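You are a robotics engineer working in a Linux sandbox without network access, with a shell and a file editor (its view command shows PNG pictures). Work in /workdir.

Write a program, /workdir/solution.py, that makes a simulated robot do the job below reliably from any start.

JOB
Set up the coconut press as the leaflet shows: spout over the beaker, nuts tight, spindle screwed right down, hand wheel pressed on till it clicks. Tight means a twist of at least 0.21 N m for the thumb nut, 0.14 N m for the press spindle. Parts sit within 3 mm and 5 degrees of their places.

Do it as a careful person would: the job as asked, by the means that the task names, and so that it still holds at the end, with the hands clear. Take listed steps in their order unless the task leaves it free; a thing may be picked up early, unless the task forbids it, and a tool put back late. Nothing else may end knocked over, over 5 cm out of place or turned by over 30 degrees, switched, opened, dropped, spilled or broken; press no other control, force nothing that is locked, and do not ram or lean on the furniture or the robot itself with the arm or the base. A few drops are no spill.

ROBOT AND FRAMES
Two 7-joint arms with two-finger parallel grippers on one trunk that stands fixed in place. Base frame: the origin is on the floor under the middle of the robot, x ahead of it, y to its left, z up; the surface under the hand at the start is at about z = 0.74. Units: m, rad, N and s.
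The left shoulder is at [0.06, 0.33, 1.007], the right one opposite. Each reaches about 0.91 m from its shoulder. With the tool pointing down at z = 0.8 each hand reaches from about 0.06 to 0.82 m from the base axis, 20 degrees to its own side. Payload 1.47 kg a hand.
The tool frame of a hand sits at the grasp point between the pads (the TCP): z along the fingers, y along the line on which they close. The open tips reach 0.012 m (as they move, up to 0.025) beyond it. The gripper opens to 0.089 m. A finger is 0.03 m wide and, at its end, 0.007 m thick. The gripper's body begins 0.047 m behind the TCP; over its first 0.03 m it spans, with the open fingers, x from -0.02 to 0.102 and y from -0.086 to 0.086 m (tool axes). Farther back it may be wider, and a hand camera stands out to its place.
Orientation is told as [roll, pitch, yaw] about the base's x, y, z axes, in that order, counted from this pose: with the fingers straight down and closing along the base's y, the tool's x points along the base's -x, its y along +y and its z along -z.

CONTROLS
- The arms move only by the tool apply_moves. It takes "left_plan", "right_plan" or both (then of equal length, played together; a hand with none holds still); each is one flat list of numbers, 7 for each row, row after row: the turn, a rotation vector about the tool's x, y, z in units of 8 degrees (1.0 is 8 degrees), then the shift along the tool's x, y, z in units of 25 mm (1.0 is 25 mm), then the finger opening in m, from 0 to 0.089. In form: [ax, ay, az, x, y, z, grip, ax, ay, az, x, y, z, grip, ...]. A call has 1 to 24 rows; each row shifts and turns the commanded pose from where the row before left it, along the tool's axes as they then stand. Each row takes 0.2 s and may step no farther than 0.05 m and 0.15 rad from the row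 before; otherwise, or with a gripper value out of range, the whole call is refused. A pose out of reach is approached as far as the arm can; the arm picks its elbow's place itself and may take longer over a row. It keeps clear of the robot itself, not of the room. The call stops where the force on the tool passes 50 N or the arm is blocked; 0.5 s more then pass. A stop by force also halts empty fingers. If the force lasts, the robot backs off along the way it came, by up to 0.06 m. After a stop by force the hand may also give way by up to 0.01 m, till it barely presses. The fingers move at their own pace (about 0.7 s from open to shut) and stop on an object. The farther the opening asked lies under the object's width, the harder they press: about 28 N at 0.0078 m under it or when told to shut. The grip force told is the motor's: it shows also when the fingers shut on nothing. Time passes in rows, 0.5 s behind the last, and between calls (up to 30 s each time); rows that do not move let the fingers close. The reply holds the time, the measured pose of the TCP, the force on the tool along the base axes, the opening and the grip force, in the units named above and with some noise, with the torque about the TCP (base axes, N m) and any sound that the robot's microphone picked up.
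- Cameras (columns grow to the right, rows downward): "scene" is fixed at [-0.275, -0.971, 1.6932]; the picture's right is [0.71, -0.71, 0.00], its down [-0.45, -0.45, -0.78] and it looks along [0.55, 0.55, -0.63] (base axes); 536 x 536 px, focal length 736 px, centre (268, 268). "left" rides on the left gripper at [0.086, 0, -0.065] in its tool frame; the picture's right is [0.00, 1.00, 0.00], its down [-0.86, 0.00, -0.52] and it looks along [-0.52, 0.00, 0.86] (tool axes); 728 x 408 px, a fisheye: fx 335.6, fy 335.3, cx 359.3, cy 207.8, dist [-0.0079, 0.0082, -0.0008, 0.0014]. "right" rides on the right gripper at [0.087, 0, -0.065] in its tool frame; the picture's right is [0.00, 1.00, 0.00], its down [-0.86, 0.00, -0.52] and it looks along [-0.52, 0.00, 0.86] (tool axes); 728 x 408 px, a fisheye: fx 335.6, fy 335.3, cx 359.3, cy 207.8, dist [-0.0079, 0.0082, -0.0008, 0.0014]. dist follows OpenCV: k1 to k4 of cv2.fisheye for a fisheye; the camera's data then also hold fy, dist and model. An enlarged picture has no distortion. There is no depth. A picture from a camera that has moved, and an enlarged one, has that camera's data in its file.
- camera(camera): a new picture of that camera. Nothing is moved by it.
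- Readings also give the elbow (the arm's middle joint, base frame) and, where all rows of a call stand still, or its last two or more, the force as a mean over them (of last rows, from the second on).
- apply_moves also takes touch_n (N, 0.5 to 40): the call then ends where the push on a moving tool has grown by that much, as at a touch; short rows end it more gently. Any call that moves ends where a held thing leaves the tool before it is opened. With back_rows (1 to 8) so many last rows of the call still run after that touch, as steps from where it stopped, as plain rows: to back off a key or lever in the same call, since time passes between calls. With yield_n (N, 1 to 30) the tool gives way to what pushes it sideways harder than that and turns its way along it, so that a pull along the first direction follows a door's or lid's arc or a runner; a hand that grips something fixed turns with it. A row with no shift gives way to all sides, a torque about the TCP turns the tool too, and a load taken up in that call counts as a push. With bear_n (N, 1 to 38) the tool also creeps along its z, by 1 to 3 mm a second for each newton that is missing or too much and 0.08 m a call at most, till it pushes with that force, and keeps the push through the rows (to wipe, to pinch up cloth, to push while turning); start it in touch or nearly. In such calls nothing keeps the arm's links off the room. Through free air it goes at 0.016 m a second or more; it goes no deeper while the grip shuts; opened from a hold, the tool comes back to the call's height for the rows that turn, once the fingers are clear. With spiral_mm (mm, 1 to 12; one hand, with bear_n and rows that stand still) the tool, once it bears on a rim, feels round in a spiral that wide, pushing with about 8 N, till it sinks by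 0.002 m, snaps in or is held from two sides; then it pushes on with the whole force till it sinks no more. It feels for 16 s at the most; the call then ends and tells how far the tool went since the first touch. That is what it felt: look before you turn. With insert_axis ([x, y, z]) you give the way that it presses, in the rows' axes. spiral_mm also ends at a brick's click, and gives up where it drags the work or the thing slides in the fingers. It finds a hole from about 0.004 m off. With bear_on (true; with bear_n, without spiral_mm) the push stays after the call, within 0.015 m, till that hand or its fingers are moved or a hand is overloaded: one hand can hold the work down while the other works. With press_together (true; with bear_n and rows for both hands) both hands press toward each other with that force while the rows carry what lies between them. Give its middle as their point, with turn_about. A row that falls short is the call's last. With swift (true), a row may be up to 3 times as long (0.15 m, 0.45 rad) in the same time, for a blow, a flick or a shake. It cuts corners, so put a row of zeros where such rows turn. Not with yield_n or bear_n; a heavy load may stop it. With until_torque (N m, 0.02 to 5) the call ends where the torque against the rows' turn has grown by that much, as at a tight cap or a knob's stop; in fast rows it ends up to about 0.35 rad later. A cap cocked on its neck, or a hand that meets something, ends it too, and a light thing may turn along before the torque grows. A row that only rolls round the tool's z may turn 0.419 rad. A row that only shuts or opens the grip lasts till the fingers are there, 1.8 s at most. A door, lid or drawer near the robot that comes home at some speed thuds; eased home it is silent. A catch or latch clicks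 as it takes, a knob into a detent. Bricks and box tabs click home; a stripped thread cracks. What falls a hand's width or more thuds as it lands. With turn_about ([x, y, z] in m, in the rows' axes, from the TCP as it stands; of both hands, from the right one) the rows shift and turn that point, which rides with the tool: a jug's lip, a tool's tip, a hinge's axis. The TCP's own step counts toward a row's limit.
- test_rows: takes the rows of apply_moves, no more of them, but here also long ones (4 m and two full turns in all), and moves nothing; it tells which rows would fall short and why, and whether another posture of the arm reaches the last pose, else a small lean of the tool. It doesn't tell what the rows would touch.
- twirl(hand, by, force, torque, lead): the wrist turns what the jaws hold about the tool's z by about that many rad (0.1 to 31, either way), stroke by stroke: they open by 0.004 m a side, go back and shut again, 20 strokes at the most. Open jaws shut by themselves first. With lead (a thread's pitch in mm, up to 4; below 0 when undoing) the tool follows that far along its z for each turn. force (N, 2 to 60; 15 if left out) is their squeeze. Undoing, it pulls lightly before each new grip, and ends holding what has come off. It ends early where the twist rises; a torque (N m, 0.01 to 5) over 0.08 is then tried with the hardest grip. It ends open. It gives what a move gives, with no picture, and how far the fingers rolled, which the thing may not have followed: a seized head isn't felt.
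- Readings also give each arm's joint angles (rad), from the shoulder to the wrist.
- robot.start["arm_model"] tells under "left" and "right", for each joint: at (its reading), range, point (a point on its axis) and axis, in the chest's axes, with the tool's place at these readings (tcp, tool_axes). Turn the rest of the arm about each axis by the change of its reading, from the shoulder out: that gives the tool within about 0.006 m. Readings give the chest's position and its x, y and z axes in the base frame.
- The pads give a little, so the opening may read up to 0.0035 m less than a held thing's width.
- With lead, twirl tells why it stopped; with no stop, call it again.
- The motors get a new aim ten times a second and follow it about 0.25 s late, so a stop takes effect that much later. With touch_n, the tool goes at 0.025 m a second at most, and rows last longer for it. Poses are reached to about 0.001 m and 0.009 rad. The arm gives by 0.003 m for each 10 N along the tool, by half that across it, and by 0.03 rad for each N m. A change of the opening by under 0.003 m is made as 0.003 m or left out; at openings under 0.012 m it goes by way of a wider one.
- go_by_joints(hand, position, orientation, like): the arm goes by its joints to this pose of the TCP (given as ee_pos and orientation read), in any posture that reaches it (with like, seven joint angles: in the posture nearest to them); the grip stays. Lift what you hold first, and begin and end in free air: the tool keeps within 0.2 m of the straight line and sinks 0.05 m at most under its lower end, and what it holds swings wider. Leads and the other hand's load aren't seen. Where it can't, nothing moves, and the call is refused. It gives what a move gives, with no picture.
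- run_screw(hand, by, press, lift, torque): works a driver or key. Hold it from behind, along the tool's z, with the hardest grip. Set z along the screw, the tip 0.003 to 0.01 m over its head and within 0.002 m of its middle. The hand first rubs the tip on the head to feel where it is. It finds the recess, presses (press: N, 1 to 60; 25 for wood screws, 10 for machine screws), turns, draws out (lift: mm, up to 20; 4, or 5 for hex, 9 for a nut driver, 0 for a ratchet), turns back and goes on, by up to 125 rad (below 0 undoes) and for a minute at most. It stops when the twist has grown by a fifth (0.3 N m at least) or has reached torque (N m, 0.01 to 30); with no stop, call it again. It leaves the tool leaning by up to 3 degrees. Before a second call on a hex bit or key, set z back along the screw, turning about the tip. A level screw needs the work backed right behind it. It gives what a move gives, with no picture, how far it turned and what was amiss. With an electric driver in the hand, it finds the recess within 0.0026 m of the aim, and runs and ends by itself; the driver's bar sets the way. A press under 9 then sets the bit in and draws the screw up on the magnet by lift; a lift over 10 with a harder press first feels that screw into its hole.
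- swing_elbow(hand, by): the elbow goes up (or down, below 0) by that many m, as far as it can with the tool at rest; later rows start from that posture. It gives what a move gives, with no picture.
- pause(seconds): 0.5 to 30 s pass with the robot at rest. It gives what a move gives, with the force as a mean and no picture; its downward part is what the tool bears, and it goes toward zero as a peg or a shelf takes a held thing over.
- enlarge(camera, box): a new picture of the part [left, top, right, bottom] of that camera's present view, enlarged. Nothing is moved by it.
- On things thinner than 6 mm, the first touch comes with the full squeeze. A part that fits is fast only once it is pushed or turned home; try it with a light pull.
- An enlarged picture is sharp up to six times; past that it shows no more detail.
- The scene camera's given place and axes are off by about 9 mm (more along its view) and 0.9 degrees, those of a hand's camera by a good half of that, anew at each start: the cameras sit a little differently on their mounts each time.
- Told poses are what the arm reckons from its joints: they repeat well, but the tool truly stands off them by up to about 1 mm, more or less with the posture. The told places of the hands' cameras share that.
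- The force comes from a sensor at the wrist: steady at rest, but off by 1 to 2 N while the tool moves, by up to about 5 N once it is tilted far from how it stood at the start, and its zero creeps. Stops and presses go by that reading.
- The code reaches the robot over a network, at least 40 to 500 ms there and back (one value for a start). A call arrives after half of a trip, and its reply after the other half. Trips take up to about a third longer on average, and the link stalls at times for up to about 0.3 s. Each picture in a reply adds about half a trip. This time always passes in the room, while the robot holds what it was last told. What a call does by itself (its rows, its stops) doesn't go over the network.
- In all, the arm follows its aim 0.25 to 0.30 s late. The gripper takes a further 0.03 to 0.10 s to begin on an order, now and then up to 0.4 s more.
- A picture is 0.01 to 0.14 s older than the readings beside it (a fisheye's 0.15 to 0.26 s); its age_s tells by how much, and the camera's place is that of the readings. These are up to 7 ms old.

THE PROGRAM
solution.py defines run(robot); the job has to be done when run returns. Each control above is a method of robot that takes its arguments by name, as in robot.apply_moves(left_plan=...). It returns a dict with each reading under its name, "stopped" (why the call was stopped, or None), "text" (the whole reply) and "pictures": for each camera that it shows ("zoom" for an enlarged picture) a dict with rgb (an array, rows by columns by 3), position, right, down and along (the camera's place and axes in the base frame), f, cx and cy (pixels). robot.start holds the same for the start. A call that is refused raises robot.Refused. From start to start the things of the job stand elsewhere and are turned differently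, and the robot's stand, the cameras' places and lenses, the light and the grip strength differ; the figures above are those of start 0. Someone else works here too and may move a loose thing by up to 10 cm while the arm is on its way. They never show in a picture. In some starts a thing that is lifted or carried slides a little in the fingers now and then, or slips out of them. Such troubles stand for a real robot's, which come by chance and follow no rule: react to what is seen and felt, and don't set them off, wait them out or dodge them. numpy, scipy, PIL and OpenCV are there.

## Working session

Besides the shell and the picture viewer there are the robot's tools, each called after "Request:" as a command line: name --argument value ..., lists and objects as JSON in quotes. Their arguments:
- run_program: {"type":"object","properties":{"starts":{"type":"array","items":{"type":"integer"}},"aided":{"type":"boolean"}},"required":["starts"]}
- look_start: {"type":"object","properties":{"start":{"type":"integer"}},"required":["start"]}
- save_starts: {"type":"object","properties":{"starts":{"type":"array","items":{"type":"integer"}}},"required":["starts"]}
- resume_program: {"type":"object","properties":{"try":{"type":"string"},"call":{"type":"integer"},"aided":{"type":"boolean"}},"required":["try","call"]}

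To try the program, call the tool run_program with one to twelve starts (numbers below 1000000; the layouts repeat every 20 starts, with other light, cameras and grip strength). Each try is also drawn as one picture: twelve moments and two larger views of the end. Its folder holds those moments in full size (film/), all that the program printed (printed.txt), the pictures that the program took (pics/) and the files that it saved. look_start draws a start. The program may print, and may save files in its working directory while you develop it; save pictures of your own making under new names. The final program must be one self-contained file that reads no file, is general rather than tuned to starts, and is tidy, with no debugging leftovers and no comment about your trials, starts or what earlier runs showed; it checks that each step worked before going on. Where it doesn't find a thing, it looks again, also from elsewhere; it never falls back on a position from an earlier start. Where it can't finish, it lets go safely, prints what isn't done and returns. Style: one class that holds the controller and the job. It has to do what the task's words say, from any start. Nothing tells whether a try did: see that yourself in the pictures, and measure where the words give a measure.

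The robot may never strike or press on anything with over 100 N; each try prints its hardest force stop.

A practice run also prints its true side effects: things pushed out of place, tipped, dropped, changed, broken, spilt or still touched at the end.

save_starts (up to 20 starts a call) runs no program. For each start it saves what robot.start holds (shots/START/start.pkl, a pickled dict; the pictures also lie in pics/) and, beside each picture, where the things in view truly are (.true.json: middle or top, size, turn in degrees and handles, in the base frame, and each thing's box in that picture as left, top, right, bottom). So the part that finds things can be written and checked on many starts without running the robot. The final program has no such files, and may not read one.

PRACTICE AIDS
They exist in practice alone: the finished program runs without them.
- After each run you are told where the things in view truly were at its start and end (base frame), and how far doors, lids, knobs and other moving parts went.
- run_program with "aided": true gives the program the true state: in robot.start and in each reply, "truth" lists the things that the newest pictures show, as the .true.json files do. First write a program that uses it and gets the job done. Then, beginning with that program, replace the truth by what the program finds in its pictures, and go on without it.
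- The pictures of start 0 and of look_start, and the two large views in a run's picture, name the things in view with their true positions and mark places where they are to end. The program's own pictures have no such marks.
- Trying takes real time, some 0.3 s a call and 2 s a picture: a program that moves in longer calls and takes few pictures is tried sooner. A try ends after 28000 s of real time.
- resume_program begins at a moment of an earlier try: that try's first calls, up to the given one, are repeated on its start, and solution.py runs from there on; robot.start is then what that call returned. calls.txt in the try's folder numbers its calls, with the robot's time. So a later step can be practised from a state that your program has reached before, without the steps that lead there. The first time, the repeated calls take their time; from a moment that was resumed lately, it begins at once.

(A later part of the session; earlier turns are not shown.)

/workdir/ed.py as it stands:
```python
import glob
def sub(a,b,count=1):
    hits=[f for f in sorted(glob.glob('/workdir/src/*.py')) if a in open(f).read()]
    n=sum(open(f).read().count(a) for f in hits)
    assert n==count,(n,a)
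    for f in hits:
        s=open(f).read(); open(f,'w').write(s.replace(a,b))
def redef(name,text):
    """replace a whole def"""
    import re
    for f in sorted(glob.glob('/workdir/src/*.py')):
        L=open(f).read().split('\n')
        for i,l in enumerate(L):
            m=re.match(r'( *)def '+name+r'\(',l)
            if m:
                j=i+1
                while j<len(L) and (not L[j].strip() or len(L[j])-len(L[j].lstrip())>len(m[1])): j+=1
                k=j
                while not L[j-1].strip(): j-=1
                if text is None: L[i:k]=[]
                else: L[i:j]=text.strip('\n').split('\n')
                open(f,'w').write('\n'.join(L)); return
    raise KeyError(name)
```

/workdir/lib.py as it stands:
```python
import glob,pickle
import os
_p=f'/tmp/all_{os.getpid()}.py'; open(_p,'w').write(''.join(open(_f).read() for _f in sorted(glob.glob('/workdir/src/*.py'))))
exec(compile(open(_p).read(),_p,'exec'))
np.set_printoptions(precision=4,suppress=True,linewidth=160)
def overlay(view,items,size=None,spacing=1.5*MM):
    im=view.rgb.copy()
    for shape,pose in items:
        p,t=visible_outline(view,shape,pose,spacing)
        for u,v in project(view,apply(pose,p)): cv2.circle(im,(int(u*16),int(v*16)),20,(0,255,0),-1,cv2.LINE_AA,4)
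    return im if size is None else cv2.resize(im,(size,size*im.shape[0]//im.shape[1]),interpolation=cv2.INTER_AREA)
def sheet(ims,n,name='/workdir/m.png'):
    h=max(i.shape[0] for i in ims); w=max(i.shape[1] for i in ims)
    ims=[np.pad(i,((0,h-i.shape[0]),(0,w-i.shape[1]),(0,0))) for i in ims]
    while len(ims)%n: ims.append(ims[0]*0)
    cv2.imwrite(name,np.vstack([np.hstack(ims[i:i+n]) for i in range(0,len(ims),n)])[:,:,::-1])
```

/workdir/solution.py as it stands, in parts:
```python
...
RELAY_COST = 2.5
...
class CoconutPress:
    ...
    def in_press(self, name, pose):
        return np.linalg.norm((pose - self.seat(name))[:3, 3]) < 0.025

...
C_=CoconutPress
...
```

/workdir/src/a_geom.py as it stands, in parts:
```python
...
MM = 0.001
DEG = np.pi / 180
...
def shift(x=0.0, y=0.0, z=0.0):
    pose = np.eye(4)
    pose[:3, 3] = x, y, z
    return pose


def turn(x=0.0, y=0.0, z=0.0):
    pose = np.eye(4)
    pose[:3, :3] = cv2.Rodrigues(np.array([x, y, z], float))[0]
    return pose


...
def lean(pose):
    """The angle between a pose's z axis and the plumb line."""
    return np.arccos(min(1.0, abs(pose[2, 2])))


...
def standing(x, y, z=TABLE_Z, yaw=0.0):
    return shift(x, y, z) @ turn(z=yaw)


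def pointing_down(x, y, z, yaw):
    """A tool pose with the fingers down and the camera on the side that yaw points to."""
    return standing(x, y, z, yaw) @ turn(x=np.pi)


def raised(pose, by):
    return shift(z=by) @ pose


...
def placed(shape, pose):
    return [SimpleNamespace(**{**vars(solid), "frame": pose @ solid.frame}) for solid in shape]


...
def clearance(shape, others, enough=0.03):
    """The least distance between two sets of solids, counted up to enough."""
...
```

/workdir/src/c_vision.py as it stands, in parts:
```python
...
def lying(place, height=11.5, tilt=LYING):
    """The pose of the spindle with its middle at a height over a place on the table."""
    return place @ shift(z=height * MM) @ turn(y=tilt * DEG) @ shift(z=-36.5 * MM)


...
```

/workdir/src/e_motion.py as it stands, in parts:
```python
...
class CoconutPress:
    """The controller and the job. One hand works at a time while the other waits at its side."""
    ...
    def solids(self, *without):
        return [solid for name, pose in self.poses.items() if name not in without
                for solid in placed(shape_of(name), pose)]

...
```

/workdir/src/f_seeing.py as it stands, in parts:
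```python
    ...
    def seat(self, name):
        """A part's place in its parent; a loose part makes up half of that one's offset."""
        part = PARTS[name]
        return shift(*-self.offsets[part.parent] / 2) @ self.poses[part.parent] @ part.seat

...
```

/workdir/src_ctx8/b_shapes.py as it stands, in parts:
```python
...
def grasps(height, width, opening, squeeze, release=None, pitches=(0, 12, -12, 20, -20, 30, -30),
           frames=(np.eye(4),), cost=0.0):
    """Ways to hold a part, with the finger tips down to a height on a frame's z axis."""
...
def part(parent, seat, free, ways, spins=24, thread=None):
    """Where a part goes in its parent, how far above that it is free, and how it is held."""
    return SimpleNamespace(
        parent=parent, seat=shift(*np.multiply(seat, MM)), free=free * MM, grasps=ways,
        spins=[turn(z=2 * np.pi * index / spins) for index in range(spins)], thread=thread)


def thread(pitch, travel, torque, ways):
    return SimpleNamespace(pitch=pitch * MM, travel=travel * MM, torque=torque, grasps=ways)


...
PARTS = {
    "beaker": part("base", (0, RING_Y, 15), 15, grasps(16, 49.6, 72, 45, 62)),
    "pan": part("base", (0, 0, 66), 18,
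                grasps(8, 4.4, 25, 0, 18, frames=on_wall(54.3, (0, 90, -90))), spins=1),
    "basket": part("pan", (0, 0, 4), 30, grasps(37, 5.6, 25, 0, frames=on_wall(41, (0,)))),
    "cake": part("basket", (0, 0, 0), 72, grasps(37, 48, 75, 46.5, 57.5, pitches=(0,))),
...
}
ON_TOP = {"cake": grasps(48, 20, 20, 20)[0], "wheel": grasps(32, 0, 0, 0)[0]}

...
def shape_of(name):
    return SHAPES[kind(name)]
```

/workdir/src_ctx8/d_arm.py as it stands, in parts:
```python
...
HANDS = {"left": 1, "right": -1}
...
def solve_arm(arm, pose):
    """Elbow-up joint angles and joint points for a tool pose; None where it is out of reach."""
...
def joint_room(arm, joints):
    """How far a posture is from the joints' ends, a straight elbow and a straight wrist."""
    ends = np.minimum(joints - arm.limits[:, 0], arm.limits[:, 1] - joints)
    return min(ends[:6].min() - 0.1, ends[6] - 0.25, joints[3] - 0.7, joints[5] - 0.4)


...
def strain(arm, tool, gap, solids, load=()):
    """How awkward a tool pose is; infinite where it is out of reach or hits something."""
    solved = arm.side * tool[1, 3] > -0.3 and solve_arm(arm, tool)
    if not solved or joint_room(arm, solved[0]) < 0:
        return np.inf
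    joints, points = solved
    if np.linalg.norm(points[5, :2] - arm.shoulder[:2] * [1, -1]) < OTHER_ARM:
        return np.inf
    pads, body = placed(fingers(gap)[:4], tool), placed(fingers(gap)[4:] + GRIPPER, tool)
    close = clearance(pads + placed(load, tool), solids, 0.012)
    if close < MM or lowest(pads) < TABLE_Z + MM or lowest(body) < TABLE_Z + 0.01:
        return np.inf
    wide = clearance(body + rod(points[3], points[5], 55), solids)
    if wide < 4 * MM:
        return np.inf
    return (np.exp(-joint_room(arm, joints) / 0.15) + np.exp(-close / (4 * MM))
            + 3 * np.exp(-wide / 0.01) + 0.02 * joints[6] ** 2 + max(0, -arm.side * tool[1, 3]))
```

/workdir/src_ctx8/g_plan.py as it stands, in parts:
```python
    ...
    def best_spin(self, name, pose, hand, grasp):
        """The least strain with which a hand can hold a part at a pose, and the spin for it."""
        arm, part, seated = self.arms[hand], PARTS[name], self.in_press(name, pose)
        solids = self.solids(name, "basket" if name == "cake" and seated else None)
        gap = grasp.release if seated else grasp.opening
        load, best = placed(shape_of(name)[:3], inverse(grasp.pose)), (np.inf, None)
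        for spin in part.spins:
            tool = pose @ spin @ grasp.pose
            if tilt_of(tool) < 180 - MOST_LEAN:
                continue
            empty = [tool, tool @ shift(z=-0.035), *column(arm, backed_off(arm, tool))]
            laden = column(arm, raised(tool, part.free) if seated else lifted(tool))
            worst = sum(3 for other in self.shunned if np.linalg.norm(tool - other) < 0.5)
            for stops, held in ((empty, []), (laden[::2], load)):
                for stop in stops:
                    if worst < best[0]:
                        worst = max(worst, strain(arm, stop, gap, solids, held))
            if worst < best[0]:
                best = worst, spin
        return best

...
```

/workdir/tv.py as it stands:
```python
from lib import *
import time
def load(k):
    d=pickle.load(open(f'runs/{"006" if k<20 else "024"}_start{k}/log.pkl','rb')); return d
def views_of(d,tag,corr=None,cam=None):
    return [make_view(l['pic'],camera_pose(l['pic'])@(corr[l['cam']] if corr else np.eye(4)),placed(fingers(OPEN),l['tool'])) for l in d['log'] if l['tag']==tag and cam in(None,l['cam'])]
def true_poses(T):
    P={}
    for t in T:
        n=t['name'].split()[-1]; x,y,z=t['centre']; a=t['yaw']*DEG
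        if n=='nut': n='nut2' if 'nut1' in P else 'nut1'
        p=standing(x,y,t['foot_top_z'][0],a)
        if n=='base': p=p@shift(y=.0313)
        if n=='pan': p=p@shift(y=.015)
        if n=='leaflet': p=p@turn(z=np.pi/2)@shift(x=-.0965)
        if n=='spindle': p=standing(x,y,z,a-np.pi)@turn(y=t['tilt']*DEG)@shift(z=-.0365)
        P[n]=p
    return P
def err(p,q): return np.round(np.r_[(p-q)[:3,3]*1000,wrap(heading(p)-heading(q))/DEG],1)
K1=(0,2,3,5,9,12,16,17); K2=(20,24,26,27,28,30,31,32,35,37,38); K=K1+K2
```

View /workdir/m.png

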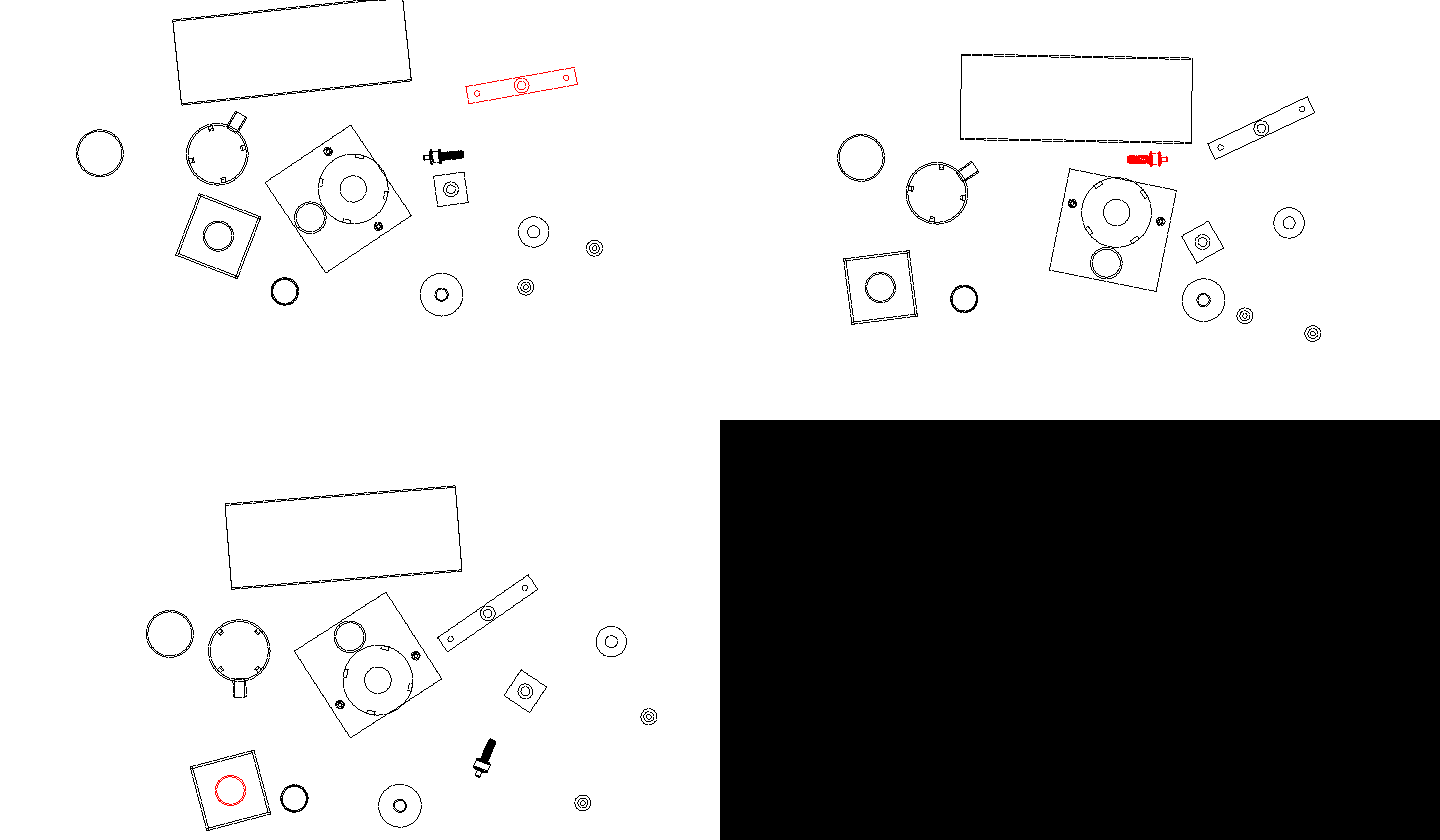

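```bash
cd /workdir && cat > tp5.py <<'E'
from tv import *
s0=pickle.load(open('shots/1/start.pkl','rb')); j=CoconutPress(SimpleNamespace(start=s0))
arm=j.arms['left']; print(arm.limits.T)
for r in (.1,.15,.2,.23,.26,.3,.66,.68,.7,.71,.72,.73,.74):
    o=f'{r}: '
    for z in (.77,.80,.9,1.04):
        s=solve_arm(arm,pointing_down(.06+r,.33,z,0))
        o+= ' | none' if s is None else f' | {joint_room(arm,s[0]):.2f} {np.round(s[0][[1,3,5]],2)}'
    print(o)
j.poses=pickle.load(open('/tmp/lay57.pkl','rb'))
for n in ('beaker','pan','basket'): j.poses[n]=j.seat(n)
g=PARTS['cake'].grasps[0]
for h in HANDS: print(h,j.best_spin('cake',j.poses['cake'],h,g)[0],j.best_spin('cake',j.seat('cake'),h,g)[0])
E
python tp5.py; grep -h "Trouble" runs/0[3-4]*/printed.txt | sort | uniq -c | sort -rn
```

```text
[[-3.0543 -2.0246 -3.0543 -0.0524 -3.0543 -1.6581 -3.0543]
 [ 3.0543  2.0595  3.0543  3.1591  3.0543  3.1067  3.0543]]
0.1:  | none | none | -0.07 [-1.75  3.13  1.76] | 0.40 [-1.4   2.66  1.88]
0.15:  | -0.32 [-1.02  3.38  0.78] | -0.28 [-1.25  3.34  1.06] | -0.02 [-1.36  3.08  1.43] | 0.43 [-1.2   2.63  1.71]
0.2:  | -0.13 [-0.52  3.19  0.46] | -0.11 [-0.72  3.17  0.69] | 0.08 [-1.02  2.98  1.18] | 0.49 [-1.    2.57  1.57]
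0.23:  | -0.03 [-0.36  3.09  0.41] | -0.01 [-0.53  3.07  0.6 ] | 0.15 [-0.85  2.91  1.08] | 0.53 [-0.88  2.52  1.5 ]
0.26:  | -0.01 [-0.24  2.99  0.39] | 0.08 [-0.38  2.98  0.55] | 0.23 [-0.69  2.83  1.  ] | 0.59 [-0.77  2.47  1.44]
0.3:  | -0.01 [-0.1   2.85  0.39] | 0.12 [-0.23  2.84  0.52] | 0.34 [-0.51  2.72  0.93] | 0.68 [-0.62  2.38  1.38]
0.66:  | 0.55 [0.89 1.3  0.95] | 0.59 [0.84 1.29 1.01] | 0.48 [0.73 1.18 1.23] | -0.15 [0.87 0.55 1.73]
0.68:  | 0.45 [0.97 1.15 1.02] | 0.44 [0.93 1.14 1.08] | 0.30 [0.84 1.   1.3 ] | none
0.7:  | 0.26 [1.07 0.96 1.11] | 0.25 [1.03 0.95 1.16] | 0.04 [0.99 0.74 1.41] | none
0.71:  | 0.13 [1.15 0.83 1.17] | 0.11 [1.11 0.81 1.22] | none | none
0.72:  | -0.05 [1.25 0.65 1.25] | -0.09 [1.22 0.61 1.31] | none | none
0.73:  | none | none | none | none
0.74:  | none | none | none | none
left inf 0.5187624146328881
right inf 0.5052106023108482
     15 Trouble with the spindle: the spindle lies where no hand can take it.
      7 Trouble with the pan: the pan is not where it was.
      5 Trouble with the second nut: stopped in row 4 (right hand): the held thing left the tool; the commanded pose is now the measured one.
      5 Trouble with the cake: the cake doesn't come up with the fingers.
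      4 Trouble with the beaker: test drop.
      3 Trouble with the spindle: the spindle is tight but not down.
      3 Trouble with the spindle: test drop.
      3 Trouble with the second nut: the second nut has fallen so that no hand can right it.
      3 Trouble with the second nut: test drop.
      3 Trouble with the plate: the plate is not where it was.
      3 Trouble with the bar: the bar lies where no hand can take it.
      2 Trouble with the spindle: stopped in row 4 (right hand): the held thing left the tool; the commanded pose is now the measured one.
      2 Trouble with the second nut: the second nut is tight but not down.
      2 Trouble with the second nut: the second nut is not where it was.
      2 Trouble with the plate: the plate has fallen so that no hand can right it.
      2 Trouble with the plate: test drop.
      2 Trouble with the pan: test drop.
      2 Trouble with the basket: the basket is not where it was.
      2 Trouble with the basket: test drop.
      2 Trouble with the bar: the fingers didn't get around the bar.
      2 Trouble with the bar: test drop.
      1 Trouble with the wheel: the wheel is not where it was.
      1 Trouble with the wheel: test drop.
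      1 Trouble with the wheel: stopped in row 6 (right hand): the held thing left the tool; the commanded pose is now the measured one.
      1 Trouble with the wheel: stopped in row 5 (right hand): the held thing left the tool; the commanded pose is now the measured one.
      1 Trouble with the wheel: stopped in row 3 (right hand): the held thing left the tool; the commanded pose is now the measured one.
      1 Trouble with the survey: the cake was not found.
      1 Trouble with the spindle: the spindle doesn't come up with the fingers.
      1 Trouble with the spindle: stopped in row 5 (right hand): the held thing left the tool; the commanded pose is now the measured one.
      1 Trouble with the spindle: stopped in row 4 (left hand): the held thing left the tool; the commanded pose is now the measured one.
      1 Trouble with the spindle: stopped in row 19 (right hand): the held thing left the tool; the commanded pose is now the measured one.
      1 Trouble with the spindle: stopped in row 14 (right hand): the held thing left the tool; the commanded pose is now the measured one.
      1 Trouble with the second nut: the fingers didn't get around the second nut.
      1 Trouble with the second nut: stopped in row 9 (right hand): the held thing left the tool; the commanded pose is now the measured one.
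      1 Trouble with the second nut: stopped in row 6 (right hand): the held thing left the tool; the commanded pose is now the measured one.
      1 Trouble with the second nut: stopped in row 24 (right hand): the held thing left the tool; the commanded pose is now the measured one.
      1 Trouble with the second nut: stopped in row 10 (right hand): the held thing left the tool; the commanded pose is now the measured one.
      1 Trouble with the plate: the arm fell short of its aim.
      1 Trouble with the plate: stopped in row 4 (left hand): the held thing left the tool; the commanded pose is now the measured one.
      1 Trouble with the plate: stopped in row 10 (left hand): the held thing left the tool; the commanded pose is now the measured one.
      1 Trouble with the pan: stopped in row 8 (left hand): the held thing left the tool; the commanded pose is now the measured one.
      1 Trouble with the pan: stopped in row 6 (left hand): the held thing left the tool; the commanded pose is now the measured one.
      1 Trouble with the pan: stopped in row 4 (left hand): the held thing left the tool; the commanded pose is now the measured one.
      1 Trouble with the first nut: test drop.
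      1 Trouble with the first nut: stopped in row 5 (left hand): the held thing left the tool; the commanded pose is now the measured one.
      1 Trouble with the cake: test drop.
      1 Trouble with the beaker: the beaker is not where it was.
      1 Trouble with the beaker: stopped in row 14 (left hand): the held thing left the tool; the commanded pose is now the measured one.
      1 Trouble with the basket: stopped in row 7 (left hand): the held thing left the tool; the commanded pose is now the measured one.
      1 Trouble with the basket: stopped in row 23 (left hand): the held thing left the tool; the commanded pose is now the measured one.
      1 Trouble with the bar: stopped in row 4 (right hand): the held thing left the tool; the commanded pose is now the measured one.
      1 Trouble with the bar: stopped in row 4 (left hand): the held thing left the tool; the commanded pose is now the measured one.
      1 Trouble with the bar: stopped in row 3 (right hand): the held thing left the tool; the commanded pose is now the measured one.
      1 Trouble with the bar: stopped in row 19 (right hand): the held thing left the tool; the commanded pose is now the measured one.
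```

```bash
cd /workdir && python - <<'E'
from ed import *
sub('''    if not solved or joint_room(arm, solved[0]) < 0:
        return np.inf
    joints, points = solved
    if np.linalg''','''    if not solved:
        return np.inf
    joints, points = solved
    room = joint_room(arm, joints)
    if room < -0.07 or np.linalg''')
sub('''    return (np.exp(-joint_room(arm, joints) / 0.15) + np.exp(-close / (4 * MM))''','''    return (np.exp(-room / 0.15) + 5 * (room < 0) + np.exp(-close / (4 * MM))''')
sub('''ON_TOP = {''','''TIPPED = {"bar": [spin @ shift(z=2.5 * MM) @ turn(x=roll * DEG)  # A leaning hand reaches farther.
                  for spin in PARTS["bar"].spins for roll in (8, -8)]}
ON_TOP = {''')
sub('''        for spin in part.spins:
''','''        for spin in part.spins + ([] if seated else TIPPED.get(name, [])):
''')
sub('''            worst = sum(3 for other in self.shunned if np.linalg.norm(tool - other) < 0.5)
''','''            failures = sum(np.linalg.norm(tool - other) < 0.5 for other in self.shunned)
            worst = 3 * failures + 30 * lean(spin)
''')
E
cat > tp6.py <<'E'
from tv import *
import sys
s0=pickle.load(open('shots/1/start.pkl','rb'))
snaps={}
for f in sorted(glob.glob('runs/0[34][901]_start*/snap.pkl')):
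    S=pickle.load(open(f,'rb')); k=int(f.split('start')[1].split('/')[0])%20
    d=[S[n] for n in sorted(S) if 'dish' in S[n]['poses']]
    if d: snaps[k]=d[0]['poses']
pickle.dump(snaps,open('layouts.pkl','wb'))
def takeable(j,n): return any(np.isfinite(j.best_spin(n,j.poses[n],h,g)[0]) for h in ('right','left') for g in PARTS[n].grasps)
bad=[]
for k in range(int(sys.argv[1]),int(sys.argv[2])):
    rng=np.random.default_rng(k); P=snaps[k%20]; j=CoconutPress(SimpleNamespace(start=s0)); j.poses=dict(P); n='spindle'
    c=(P[n]@shift(z=.0365))[:2,3]
    while True:
        p=lying(standing(*(c+rng.normal(0,.04,2)),yaw=rng.uniform(-3.14,3.14)))
        if clearance(placed(shape_of(n),p),j.solids(n))>.001: break
    j.poses[n]=p; early=dict(j.poses)
    for m,q in list(PARTS.items())[:8]: j.poses[m]=raised(j.seat(m),-q.thread.travel if q.thread else 0)
    if not takeable(j,n):
        late=dict(j.poses); j.poses=early; print(k,'FAIL late; early',takeable(j,n),'clear',clearance(placed(shape_of(n),p),j.solids(n)),flush=True); pickle.dump(late,open(f'/tmp/lay{k}.pkl','wb'))
print('done',k)
E
export OMP_NUM_THREADS=1; (timeout 560 python tp6.py 1000 1150 > /tmp/a.txt 2>&1 &) ; timeout 560 python tp6.py 1200 1350 > /tmp/b.txt 2>&1; sleep 15; cat /tmp/a.txt /tmp/b.txt
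```

```text
done 1149
done 1349
```

```bash
cd /workdir && export OMP_NUM_THREADS=1; (for k in 16 57; do python tp3.py $k $((k+1)); done > /tmp/a.txt 2>&1 &) ; python tp3.py 55 56; sleep 30; cat /tmp/a.txt; cat dev_drop.py mk.sh; (python tp3.py 100 150 > /tmp/a.txt 2>&1 &); (python tp3.py 150 200 > /tmp/b.txt 2>&1 &)
```

```text
55: base [ 0.56 -0.07] -101 [spindle FAIL]
16: base [0.6  0.01] -146 bar r0 4.8 spin r1 3.3RELAY


def run(robot,_run=run):
    rng=np.random.default_rng(int(abs(sum(robot.start['left_ee_pos'])+sum(robot.start['right_ee_pos']))*1e4)+int(robot.start['pictures']['left']['f']*100))
    names=['beaker','pan','basket','cake','plate','plate','bar','first nut','second nut','spindle','spindle','wheel','wheel']
    todo=set(rng.choice(names,3)); say('DROPS',todo); print('drops',*todo)
    travel,go=C_.travel,C_.go
    def travel2(j,goal):
        j.cut=j.load and j.load.name in todo and apart(goal@j.load.hold,j.seat(j.load.name))<.01 and (goal,rng.uniform(.01,.09))
        try: travel(j,goal)
        finally: j.cut=None
    def go2(j,*w,**k):
        if getattr(j,'cut',None) and w and apart(w[-1],j.cut[0])<j.cut[1]:
            i=[apart(p,j.cut[0])<j.cut[1] for p in w].index(True); go(j,*w[:max(i,1)]); n=j.load.name
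            todo.discard(n); say('DROP',n,((j.tool@j.load.hold)-j.seat(n))[:3,3]*1000); j.set_grip(min(OPEN,j.load.grasp.width+.02)); raise Trouble('test drop')
        go(j,*w,**k)
    C_.travel,C_.go=travel2,go2
    global ATTEMPTS; ATTEMPTS=4
    _run(robot)
#!/bin/bash
cd /workdir; cat src/*.py dev_log.py > solution.py; python3 -m py_compile solution.py && awk 'length>100{print FILENAME": "FNR" long"}' src/*.py
```

```bash
cd /workdir && cat > dev_tip.py <<'E'


def run(robot,_run=run):
    bs=C_.best_spin; keep=PARTS['bar'].spins
    def best_spin(j,name,pose,hand,grasp):
        PARTS['bar'].spins=keep if j.in_press(name,pose) else []
        try: return bs(j,name,pose,hand,grasp)
        finally: PARTS['bar'].spins=keep
    C_.best_spin=best_spin
    global RELAY_COST; RELAY_COST=20
    fit=C_.fit; C_.fit=lambda j,n: fit(j,n) if n=='bar' else None
    _run(robot)
E
./mk.sh; cat dev_tip.py >> solution.py
```

```text
(no output)
```

Request:
run_program --starts '[16,3,5]' --aided true

```text
start 16: the program ran to its end; ended at 219 s after 99 calls; force stops 0; side effects: none; picture: runs/047_start16/film.png
truly, at the start (base frame, m): coconut press base middle [0.599, 0.025, 0.838], turned -27.0 degrees; milk beaker middle [0.411, 0.14, 0.76], turned -97.0 degrees; spout pan middle [0.669, 0.246, 0.753], turned 180.0 degrees; press basket middle [0.713, 0.447, 0.771], turned 3.0 degrees; grated coconut cake middle [0.531, 0.254, 0.768], turned -84.0 degrees; pressing plate middle [0.403, -0.139, 0.759], turned -84.0 degrees; cross bar middle [0.776, -0.303, 0.75], turned -132.0 degrees; thumb nut middle [0.432, -0.319, 0.748], turned 79.0 degrees; thumb nut middle [0.519, -0.439, 0.748], turned 127.0 degrees; press spindle middle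 [0.619, -0.14, 0.752], turned 153.0 degrees; hand wheel middle [0.505, -0.299, 0.756], turned 38.0 degrees; spindle holder middle [0.575, -0.21, 0.755], turned -90.0 degrees; coconut dish middle [0.531, 0.254, 0.745], turned -84.0 degrees
truly, at the end (base frame, m): coconut press base middle [0.599, 0.025, 0.838], turned -27.0 degrees; milk beaker middle [0.411, 0.14, 0.76], turned -97.0 degrees; spout pan middle [0.669, 0.246, 0.753], turned 180.0 degrees; press basket middle [0.713, 0.447, 0.771], turned 3.0 degrees; grated coconut cake middle [0.531, 0.254, 0.768], turned -84.0 degrees; pressing plate middle [0.403, -0.139, 0.759], turned -84.0 degrees; cross bar middle [0.614, 0.053, 0.912], turned 153.0 degrees; thumb nut middle [0.432, -0.319, 0.748], turned 79.0 degrees; thumb nut middle [0.519, -0.439, 0.748], turned 127.0 degrees; press spindle middle [0.619, -0.14, 0.752], turned 153.0 degrees; hand wheel middle [0.505, -0.299, 0.756], turned 38.0 degrees
The press is set up.

start 3: the program ran to its end; ended at 209 s after 98 calls; force stops 0; side effects: none; picture: runs/047_start3/film.png
truly, at the start (base frame, m): coconut press base middle [0.598, -0.03, 0.838], turned -180.0 degrees; milk beaker middle [0.378, 0.148, 0.76], turned 92.0 degrees; spout pan middle [0.568, 0.196, 0.753], turned 98.0 degrees; press basket middle [0.672, 0.443, 0.771], turned 109.0 degrees; grated coconut cake middle [0.525, 0.357, 0.768], turned -80.0 degrees; pressing plate middle [0.417, 0.015, 0.759], turned -124.0 degrees; cross bar middle [0.75, -0.375, 0.75], turned -147.0 degrees; thumb nut middle [0.463, -0.363, 0.748], turned 110.0 degrees; thumb nut middle [0.524, -0.458, 0.748], turned -48.0 degrees; press spindle middle [0.572,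 -0.182, 0.752], turned 16.0 degrees; hand wheel middle [0.368, -0.182, 0.756], turned -41.0 degrees; spindle holder middle [0.525, -0.26, 0.755], turned -90.0 degrees; coconut dish middle [0.525, 0.357, 0.745], turned -80.0 degrees
truly, at the end (base frame, m): coconut press base middle [0.598, -0.03, 0.838], turned -180.0 degrees; milk beaker middle [0.378, 0.148, 0.76], turned 92.0 degrees; spout pan middle [0.568, 0.196, 0.753], turned 98.0 degrees; press basket middle [0.672, 0.443, 0.771], turned 109.0 degrees; grated coconut cake middle [0.525, 0.357, 0.768], turned -80.0 degrees; pressing plate middle [0.417, 0.015, 0.759], turned -124.0 degrees; cross bar middle [0.598, -0.061, 0.912], turned 180.0 degrees; thumb nut middle [0.463, -0.363, 0.748], turned 110.0 degrees; thumb nut middle [0.524, -0.458, 0.748], turned -48.0 degrees; press spindle middle [0.572, -0.182, 0.752], turned 16.0 degrees; hand wheel middle [0.368, -0.182, 0.756], turned -41.0 degrees; coconut dish middle [0.525, 0.357, 0.745], turned -80.0 degrees; spindle holder middle [0.525, -0.26, 0.755], turned -90.0 degrees
The press is set up.

start 5: the program ran to its end; ended at 406 s after 181 calls; force stops 0; side effects: none; picture: runs/047_start5/film.png
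truly, at the start (base frame, m): coconut press base middle [0.55, 0.128, 0.838], turned 56.0 degrees; milk beaker middle [0.364, 0.026, 0.76], turned -134.0 degrees; spout pan middle [0.649, 0.346, 0.753], turned -88.0 degrees; press basket middle [0.677, 0.534, 0.771], turned 118.0 degrees; grated coconut cake middle [0.41, 0.448, 0.768], turned -63.0 degrees; pressing plate middle [0.392, -0.083, 0.759], turned -169.0 degrees; cross bar middle [0.729, -0.223, 0.75], turned -169.0 degrees; thumb nut middle [0.357, -0.186, 0.748], turned 175.0 degrees; thumb nut middle [0.435, -0.336, 0.748], turned -158.0 degrees; press spindle middle [0.595, -0.095, 0.752], turned 100.0 degrees; hand wheel middle [0.555, -0.309, 0.756], turned 38.0 degrees; spindle holder middle [0.525, -0.11, 0.755], turned -90.0 degrees; coconut dish middle [0.41, 0.448, 0.745], turned -63.0 degrees; leaflet middle [0.84, 0.219, 0.873], turned -90.0 degrees
truly, at the end (base frame, m): coconut press base middle [0.55, 0.128, 0.838], turned 56.0 degrees; milk beaker middle [0.364, 0.026, 0.76], turned -134.0 degrees; spout pan middle [0.649, 0.346, 0.753], turned -88.0 degrees; press basket middle [0.677, 0.534, 0.771], turned 118.0 degrees; grated coconut cake middle [0.41, 0.448, 0.768], turned -63.0 degrees; pressing plate middle [0.392, -0.083, 0.759], turned -169.0 degrees; cross bar middle [0.524, 0.146, 0.912], turned 56.0 degrees; thumb nut middle [0.357, -0.186, 0.748], turned 175.0 degrees; thumb nut middle [0.435, -0.336, 0.748], turned -158.0 degrees; press spindle middle [0.605, -0.093, 0.752], turned 26.0 degrees; hand wheel middle [0.555, -0.309, 0.756], turned 38.0 degrees; coconut dish middle [0.41, 0.448, 0.745], turned -63.0 degrees
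Trouble with the bar: stopped in row 6 (right hand): the held thing left the tool; the commanded pose is now the measured one.
The press is set up.
```

```bash
cd /workdir && for d in runs/047_*; do grep -v '^  #' $d/log.txt | sed -n '/place bar/,$p' | cut -c1-170; done; sed -n '/place bar/,/measure_hold/p' runs/047_start16/log.txt | cut -c1-220; cat /tmp/a.txt /tmp/b.txt | grep -c .; grep FAIL /tmp/a.txt /tmp/b.txt
```

```text
#67 t129/105 > place bar
#67 < plan bar right grasp 0 cost 5.07 take 0 give 0  (1.2s)
#76 < measure bar 0.85 err [-0.4 -0.5  0.5] lean 0.0/0 true [0.776, -0.303, 0.75] (0.1s)
#79 < measure bar 0.89 err [-0.8 -0.6  0.5] lean 0.0/0 true [0.776, -0.303, 0.75] (0.1s)
#86 < measure_hold bar 0.73 slid [-0.3 -0.2  3.9] [ 0.1  0.  -0. ] err [-0.3  0.3 -0.2] lean 0.1/5 true [0.611, 0.051, 0.966] (0.2s)
#86 < measure base 0.72 err [-0.1 -0.4  0. ] lean 0.0/0 yaw -0.1 true [0.599, 0.025, 0.838] (0.2s)
#89 < measure_hold bar 0.72 slid [-0.3 -0.4  4. ] [0.2 0.  0. ] err [-0.8  0.5 -0.2] lean 0.2/5 true [0.614, 0.052, 0.957] (0.2s)
#89 < measure base 0.69 err [ 0.4 -0.4  0. ] lean 0.0/0 yaw -0.2 true [0.599, 0.025, 0.838] (0.3s)
#91 < sink 0.6 (0.0s)
#95 < is_seated bar True off [0.7 0.5 0. ] ['0.78 z162.0 l0.0', '0.79 z161.9 l0.9'] err [ 0.3 -0.1  0.5] lean 0.0/0 true [0.614, 0.053, 0.912] (0.3s)
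#95 t206/161 > free_hand 
#67 t125/105 > place bar
#67 < plan bar right grasp 0 cost 4.53 take 0 give 180  (1.4s)
#76 < measure bar 0.87 err [0.5 0.7 0.5] lean 0.0/0 true [0.75, -0.375, 0.75] (0.1s)
#79 < measure bar 0.90 err [0.6 0.5 0.5] lean 0.0/0 true [0.75, -0.375, 0.75] (0.1s)
#85 < measure_hold bar 0.81 slid [-0.2 -0.4  5.4] [ 0.2  0.  -0.4] err [0.  0.4 0.6] lean 0.3/2 true [0.597, -0.062, 0.964] (0.2s)
#85 < measure base 0.74 err [-0.7  0.5  0. ] lean 0.0/0 yaw 0.5 true [0.598, -0.03, 0.838] (0.2s)
#88 < measure_hold bar 0.81 slid [-0.2 -0.4  5.7] [ 0.4  0.  -0.4] err [-0.2  0.8  0.4] lean 0.1/2 true [0.597, -0.061, 0.956] (0.2s)
#88 < measure base 0.74 err [-0.6  0.6  0. ] lean 0.0/0 yaw 0.6 true [0.598, -0.03, 0.838] (0.2s)
#90 < sink 0.2 (0.0s)
#94 < is_seated bar True off [-0.3  0.4  0. ] ['0.82 z162.0 l0.0', '0.82 z162.1 l1.0'] err [-0.6  0.7  0.5] lean 0.0/0 true [0.598, -0.061, 0.912] (0.2s)
#94 t198/158 > free_hand 
#67 t109/93 > place bar
#67 < plan bar right grasp 0 cost 5.15 take 0 give 0  (1.5s)
#76 < measure bar 0.80 err [ 1.1 -1.3  0.5] lean 0.0/0 true [0.729, -0.223, 0.75] (0.1s)
#79 < measure bar 0.85 err [ 0.7 -1.2  0.5] lean 0.0/0 true [0.729, -0.223, 0.75] (0.1s)
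#83 !! place stopped in row 6 (right hand): the held thing left the tool; the commanded pose is now the measured one
#83 t158/124 > free_hand 
#88 t170/130 > look_around bar
weak pan 0.41
weak cake 0.2
#116 < look_around err [ 0.7 -0.2  0. ] lean 0.0/0 yaw -0.1 true [0.55, 0.128, 0.838] (9.5s)
#116 t206/164 > place bar
#116 t206/164 > find_again bar
#129 < inspect 0.15 at [ 678.2 -126.7] tilt 90 err [-14.6  25.2   5.8] lean 90.0/0 true [0.692, -0.156, 0.75] (18.5s)
#152 < inspect 0.83 at [ 693.8 -156.3] tilt 0 err [ 1.8 -1.   0.5] lean 0.0/0 true [0.692, -0.156, 0.75] (16.3s)
#152 < plan bar right grasp 0 cost 5.05 take 0 give 0  (1.4s)
#157 < measure bar 0.85 err [ 1.4 -0.8  0.5] lean 0.0/0 true [0.692, -0.156, 0.75] (0.1s)
#160 < measure bar 0.87 err [ 1.4 -0.7  0.5] lean 0.0/0 true [0.692, -0.156, 0.75] (0.1s)
#167 < measure_hold bar 0.68 slid [0.3 0.1 2.3] [ 0.  -0.  -0.2] err [ 0.9 -0.7 -0.2] lean 0.1/8 true [0.523, 0.146, 0.966] (0.2s)
#167 < measure base 0.70 err [ 1.9 -0.1  0. ] lean 0.0/0 yaw 0.5 true [0.55, 0.128, 0.838] (0.2s)
#170 < measure_hold bar 0.68 slid [ 0.2 -0.1  2. ] [ 0.1 -0.1 -0.2] err [ 1.3 -0.1  0.5] lean 0.2/8 true [0.524, 0.146, 0.956] (0.3s)
#170 < measure base 0.72 err [ 1.8 -0.2  0. ] lean 0.0/0 yaw 0.5 true [0.55, 0.128, 0.838] (0.2s)
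#173 < sink 1.3 (0.0s)
#177 < is_seated bar True off [-0.4  0.9  0. ] ['0.81 z162.0 l0.0', '0.82 z162.2 l1.4'] err [ 1.2 -0.   0.5] lean 0.0/0 true [0.524, 0.146, 0.912] (0.2s)
#177 t394/426 > free_hand 
#67 t129/105 > place bar
#67 < plan bar right grasp 0 cost 5.07 take 0 give 0  (1.2s)
  #68 t146 apply l  p [548.  22. 330.] o [0.002, -0.002, 0.009] F [-0.1, 0.0, 0.1] M [-0.02, -0.02, -0.01] g 88.8 0.0 J [-0.2  0.8  1.5  1.2 -0.9  1.8 -2.1] 
  #69 t152 apply l  p [398.1 420.6 329.9] o [-0.002, 0.002, 2.89] F [0.0, 0.2, 0.0] M [-0.02, -0.01, 0.01] g 88.8 0.0 J [-2.1  0.8  2.3  2.1 -0.6  1.6  0.1] 
  #70 t154 apply l  p [360.2 519.8 329.7] o [0.004, 0.0, -2.574] F [0.3, 0.0, 0.1] M [-0.01, 0.04, 0.0] g 88.8 0.0 J [-2.4  0.8  2.3  2.1 -0.6  1.6  0.6] 
  #71 t158 go_by l  p [360.1 519.9 329.5] o [-0.001, -0.002, -2.574] F [0.3, 0.1, 0.4] M [-0.02, 0.04, 0.01] g 88.8 0.0 J [-0.5 -0.4 -0.   2.2 -0.   1.4  0. ] 
  #72 t160 apply r  p [ 360.1 -520.1  329.6] o [0.0, -0.003, 2.576] F [0.1, 0.0, 0.1] M [-0.01, 0.01, 0.0] g 47.7 0.1 J [-0.6 -0.4 -0.   2.2 -0.   1.4  0. ] 
  #73 t165 apply r  p [ 715.4 -298.2  330.4] o [0.144, 0.0, -2.307] F [0.1, -0.2, -0.1] M [0.02, 0.01, 0.01] g 47.7 0.0 J [-0.   0.7  0.3  0.9 -0.3  1.6 -0.7] 
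  #74 t168 apply r  p [ 764.5 -294.8  105.4] o [0.144, 0.0, -2.307] F [0.2, 0.1, -0.2] M [-0.01, 0.02, 0.01] g 47.7 0.0 J [-0.   0.9  0.2  1.1 -0.3  1.1 -0.6] 
  #76 enlarge {'camera': 'right', 'box': [163, 0, 550, 387]}
#76 < measure bar 0.85 err [-0.4 -0.5  0.5] lean 0.0/0 true [0.776, -0.303, 0.75] (0.1s)
  #77 t174 apply r {'touch_n': 4} p [ 773.3 -301.3   32. ] o [0.144, 0.002, -2.307] F [-0.1, -0.1, 0.0] M [0.03, -0.01, 0.01] g 47.7 0.1 J [-0.   1.   0.2  1.1 -0.3  1.  -0.6] 
  #79 enlarge {'camera': 'right', 'box': [150, 0, 558, 408]}
#79 < measure bar 0.89 err [-0.8 -0.6  0.5] lean 0.0/0 true [0.776, -0.303, 0.75] (0.1s)
  #80 t178 apply r  p [ 773.2 -301.6   31.8] o [0.144, 0.0, -2.307] F [0.7, -0.5, 0.2] M [-0.01, 0.06, -0.01] g 32.9 27.7 J [-0.   1.   0.2  1.1 -0.3  1.  -0.6] 
  #81 t179 apply r {'touch_n': 12} p [ 773.1 -300.8   35.2] o [0.142, 0.0, -2.307] F [0.2, 0.1, -2.8] M [-0.01, 0.05, -0.01] g 32.9 28.1 J [-0.   1.   0.2  1.1 -0.3  1.  -0.6] 
  #82 t181 apply r  p [ 769.6 -298.5   66.7] o [0.144, 0.0, -2.307] F [0.1, -0.4, -2.7] M [0.07, 0.03, 0.01] g 32.9 27.8 J [-0.   1.   0.2  1.1 -0.3  1.  -0.6] 
  #83 t187 apply r  p [603.3  33.6 247.9] o [-0.002, -0.005, 2.665] F [0.3, 0.0, -2.8] M [0.0, 0.06, 0.01] g 32.6 27.8 J [ 0.5  0.7  0.1  1.  -0.1  1.5  1.1] 
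  #84 t189 apply r  p [610.8  51.6 248.2] o [0.002, 0.002, 2.658] F [0.8, 0.3, -2.6] M [-0.04, 0.11, 0.0] g 32.6 28.5 J [ 0.5  0.8  0.1  0.8 -0.1  1.5  1.1] 
  #86 enlarge {'camera': 'right', 'box': [179, 0, 587, 408]}
#86 < measure_hold bar 0.73 slid [-0.3 -0.2  3.9] [ 0.1  0.  -0. ] err [-0.3  0.3 -0.2] lean 0.1/5 true [0.611, 0.051, 0.966] (0.2s)
26
```

```bash
cd /workdir && python - <<'E'
from ed import *
sub('30 * lean(spin)','45 * lean(spin)')
E
./mk.sh
```

```text
(no output)
```

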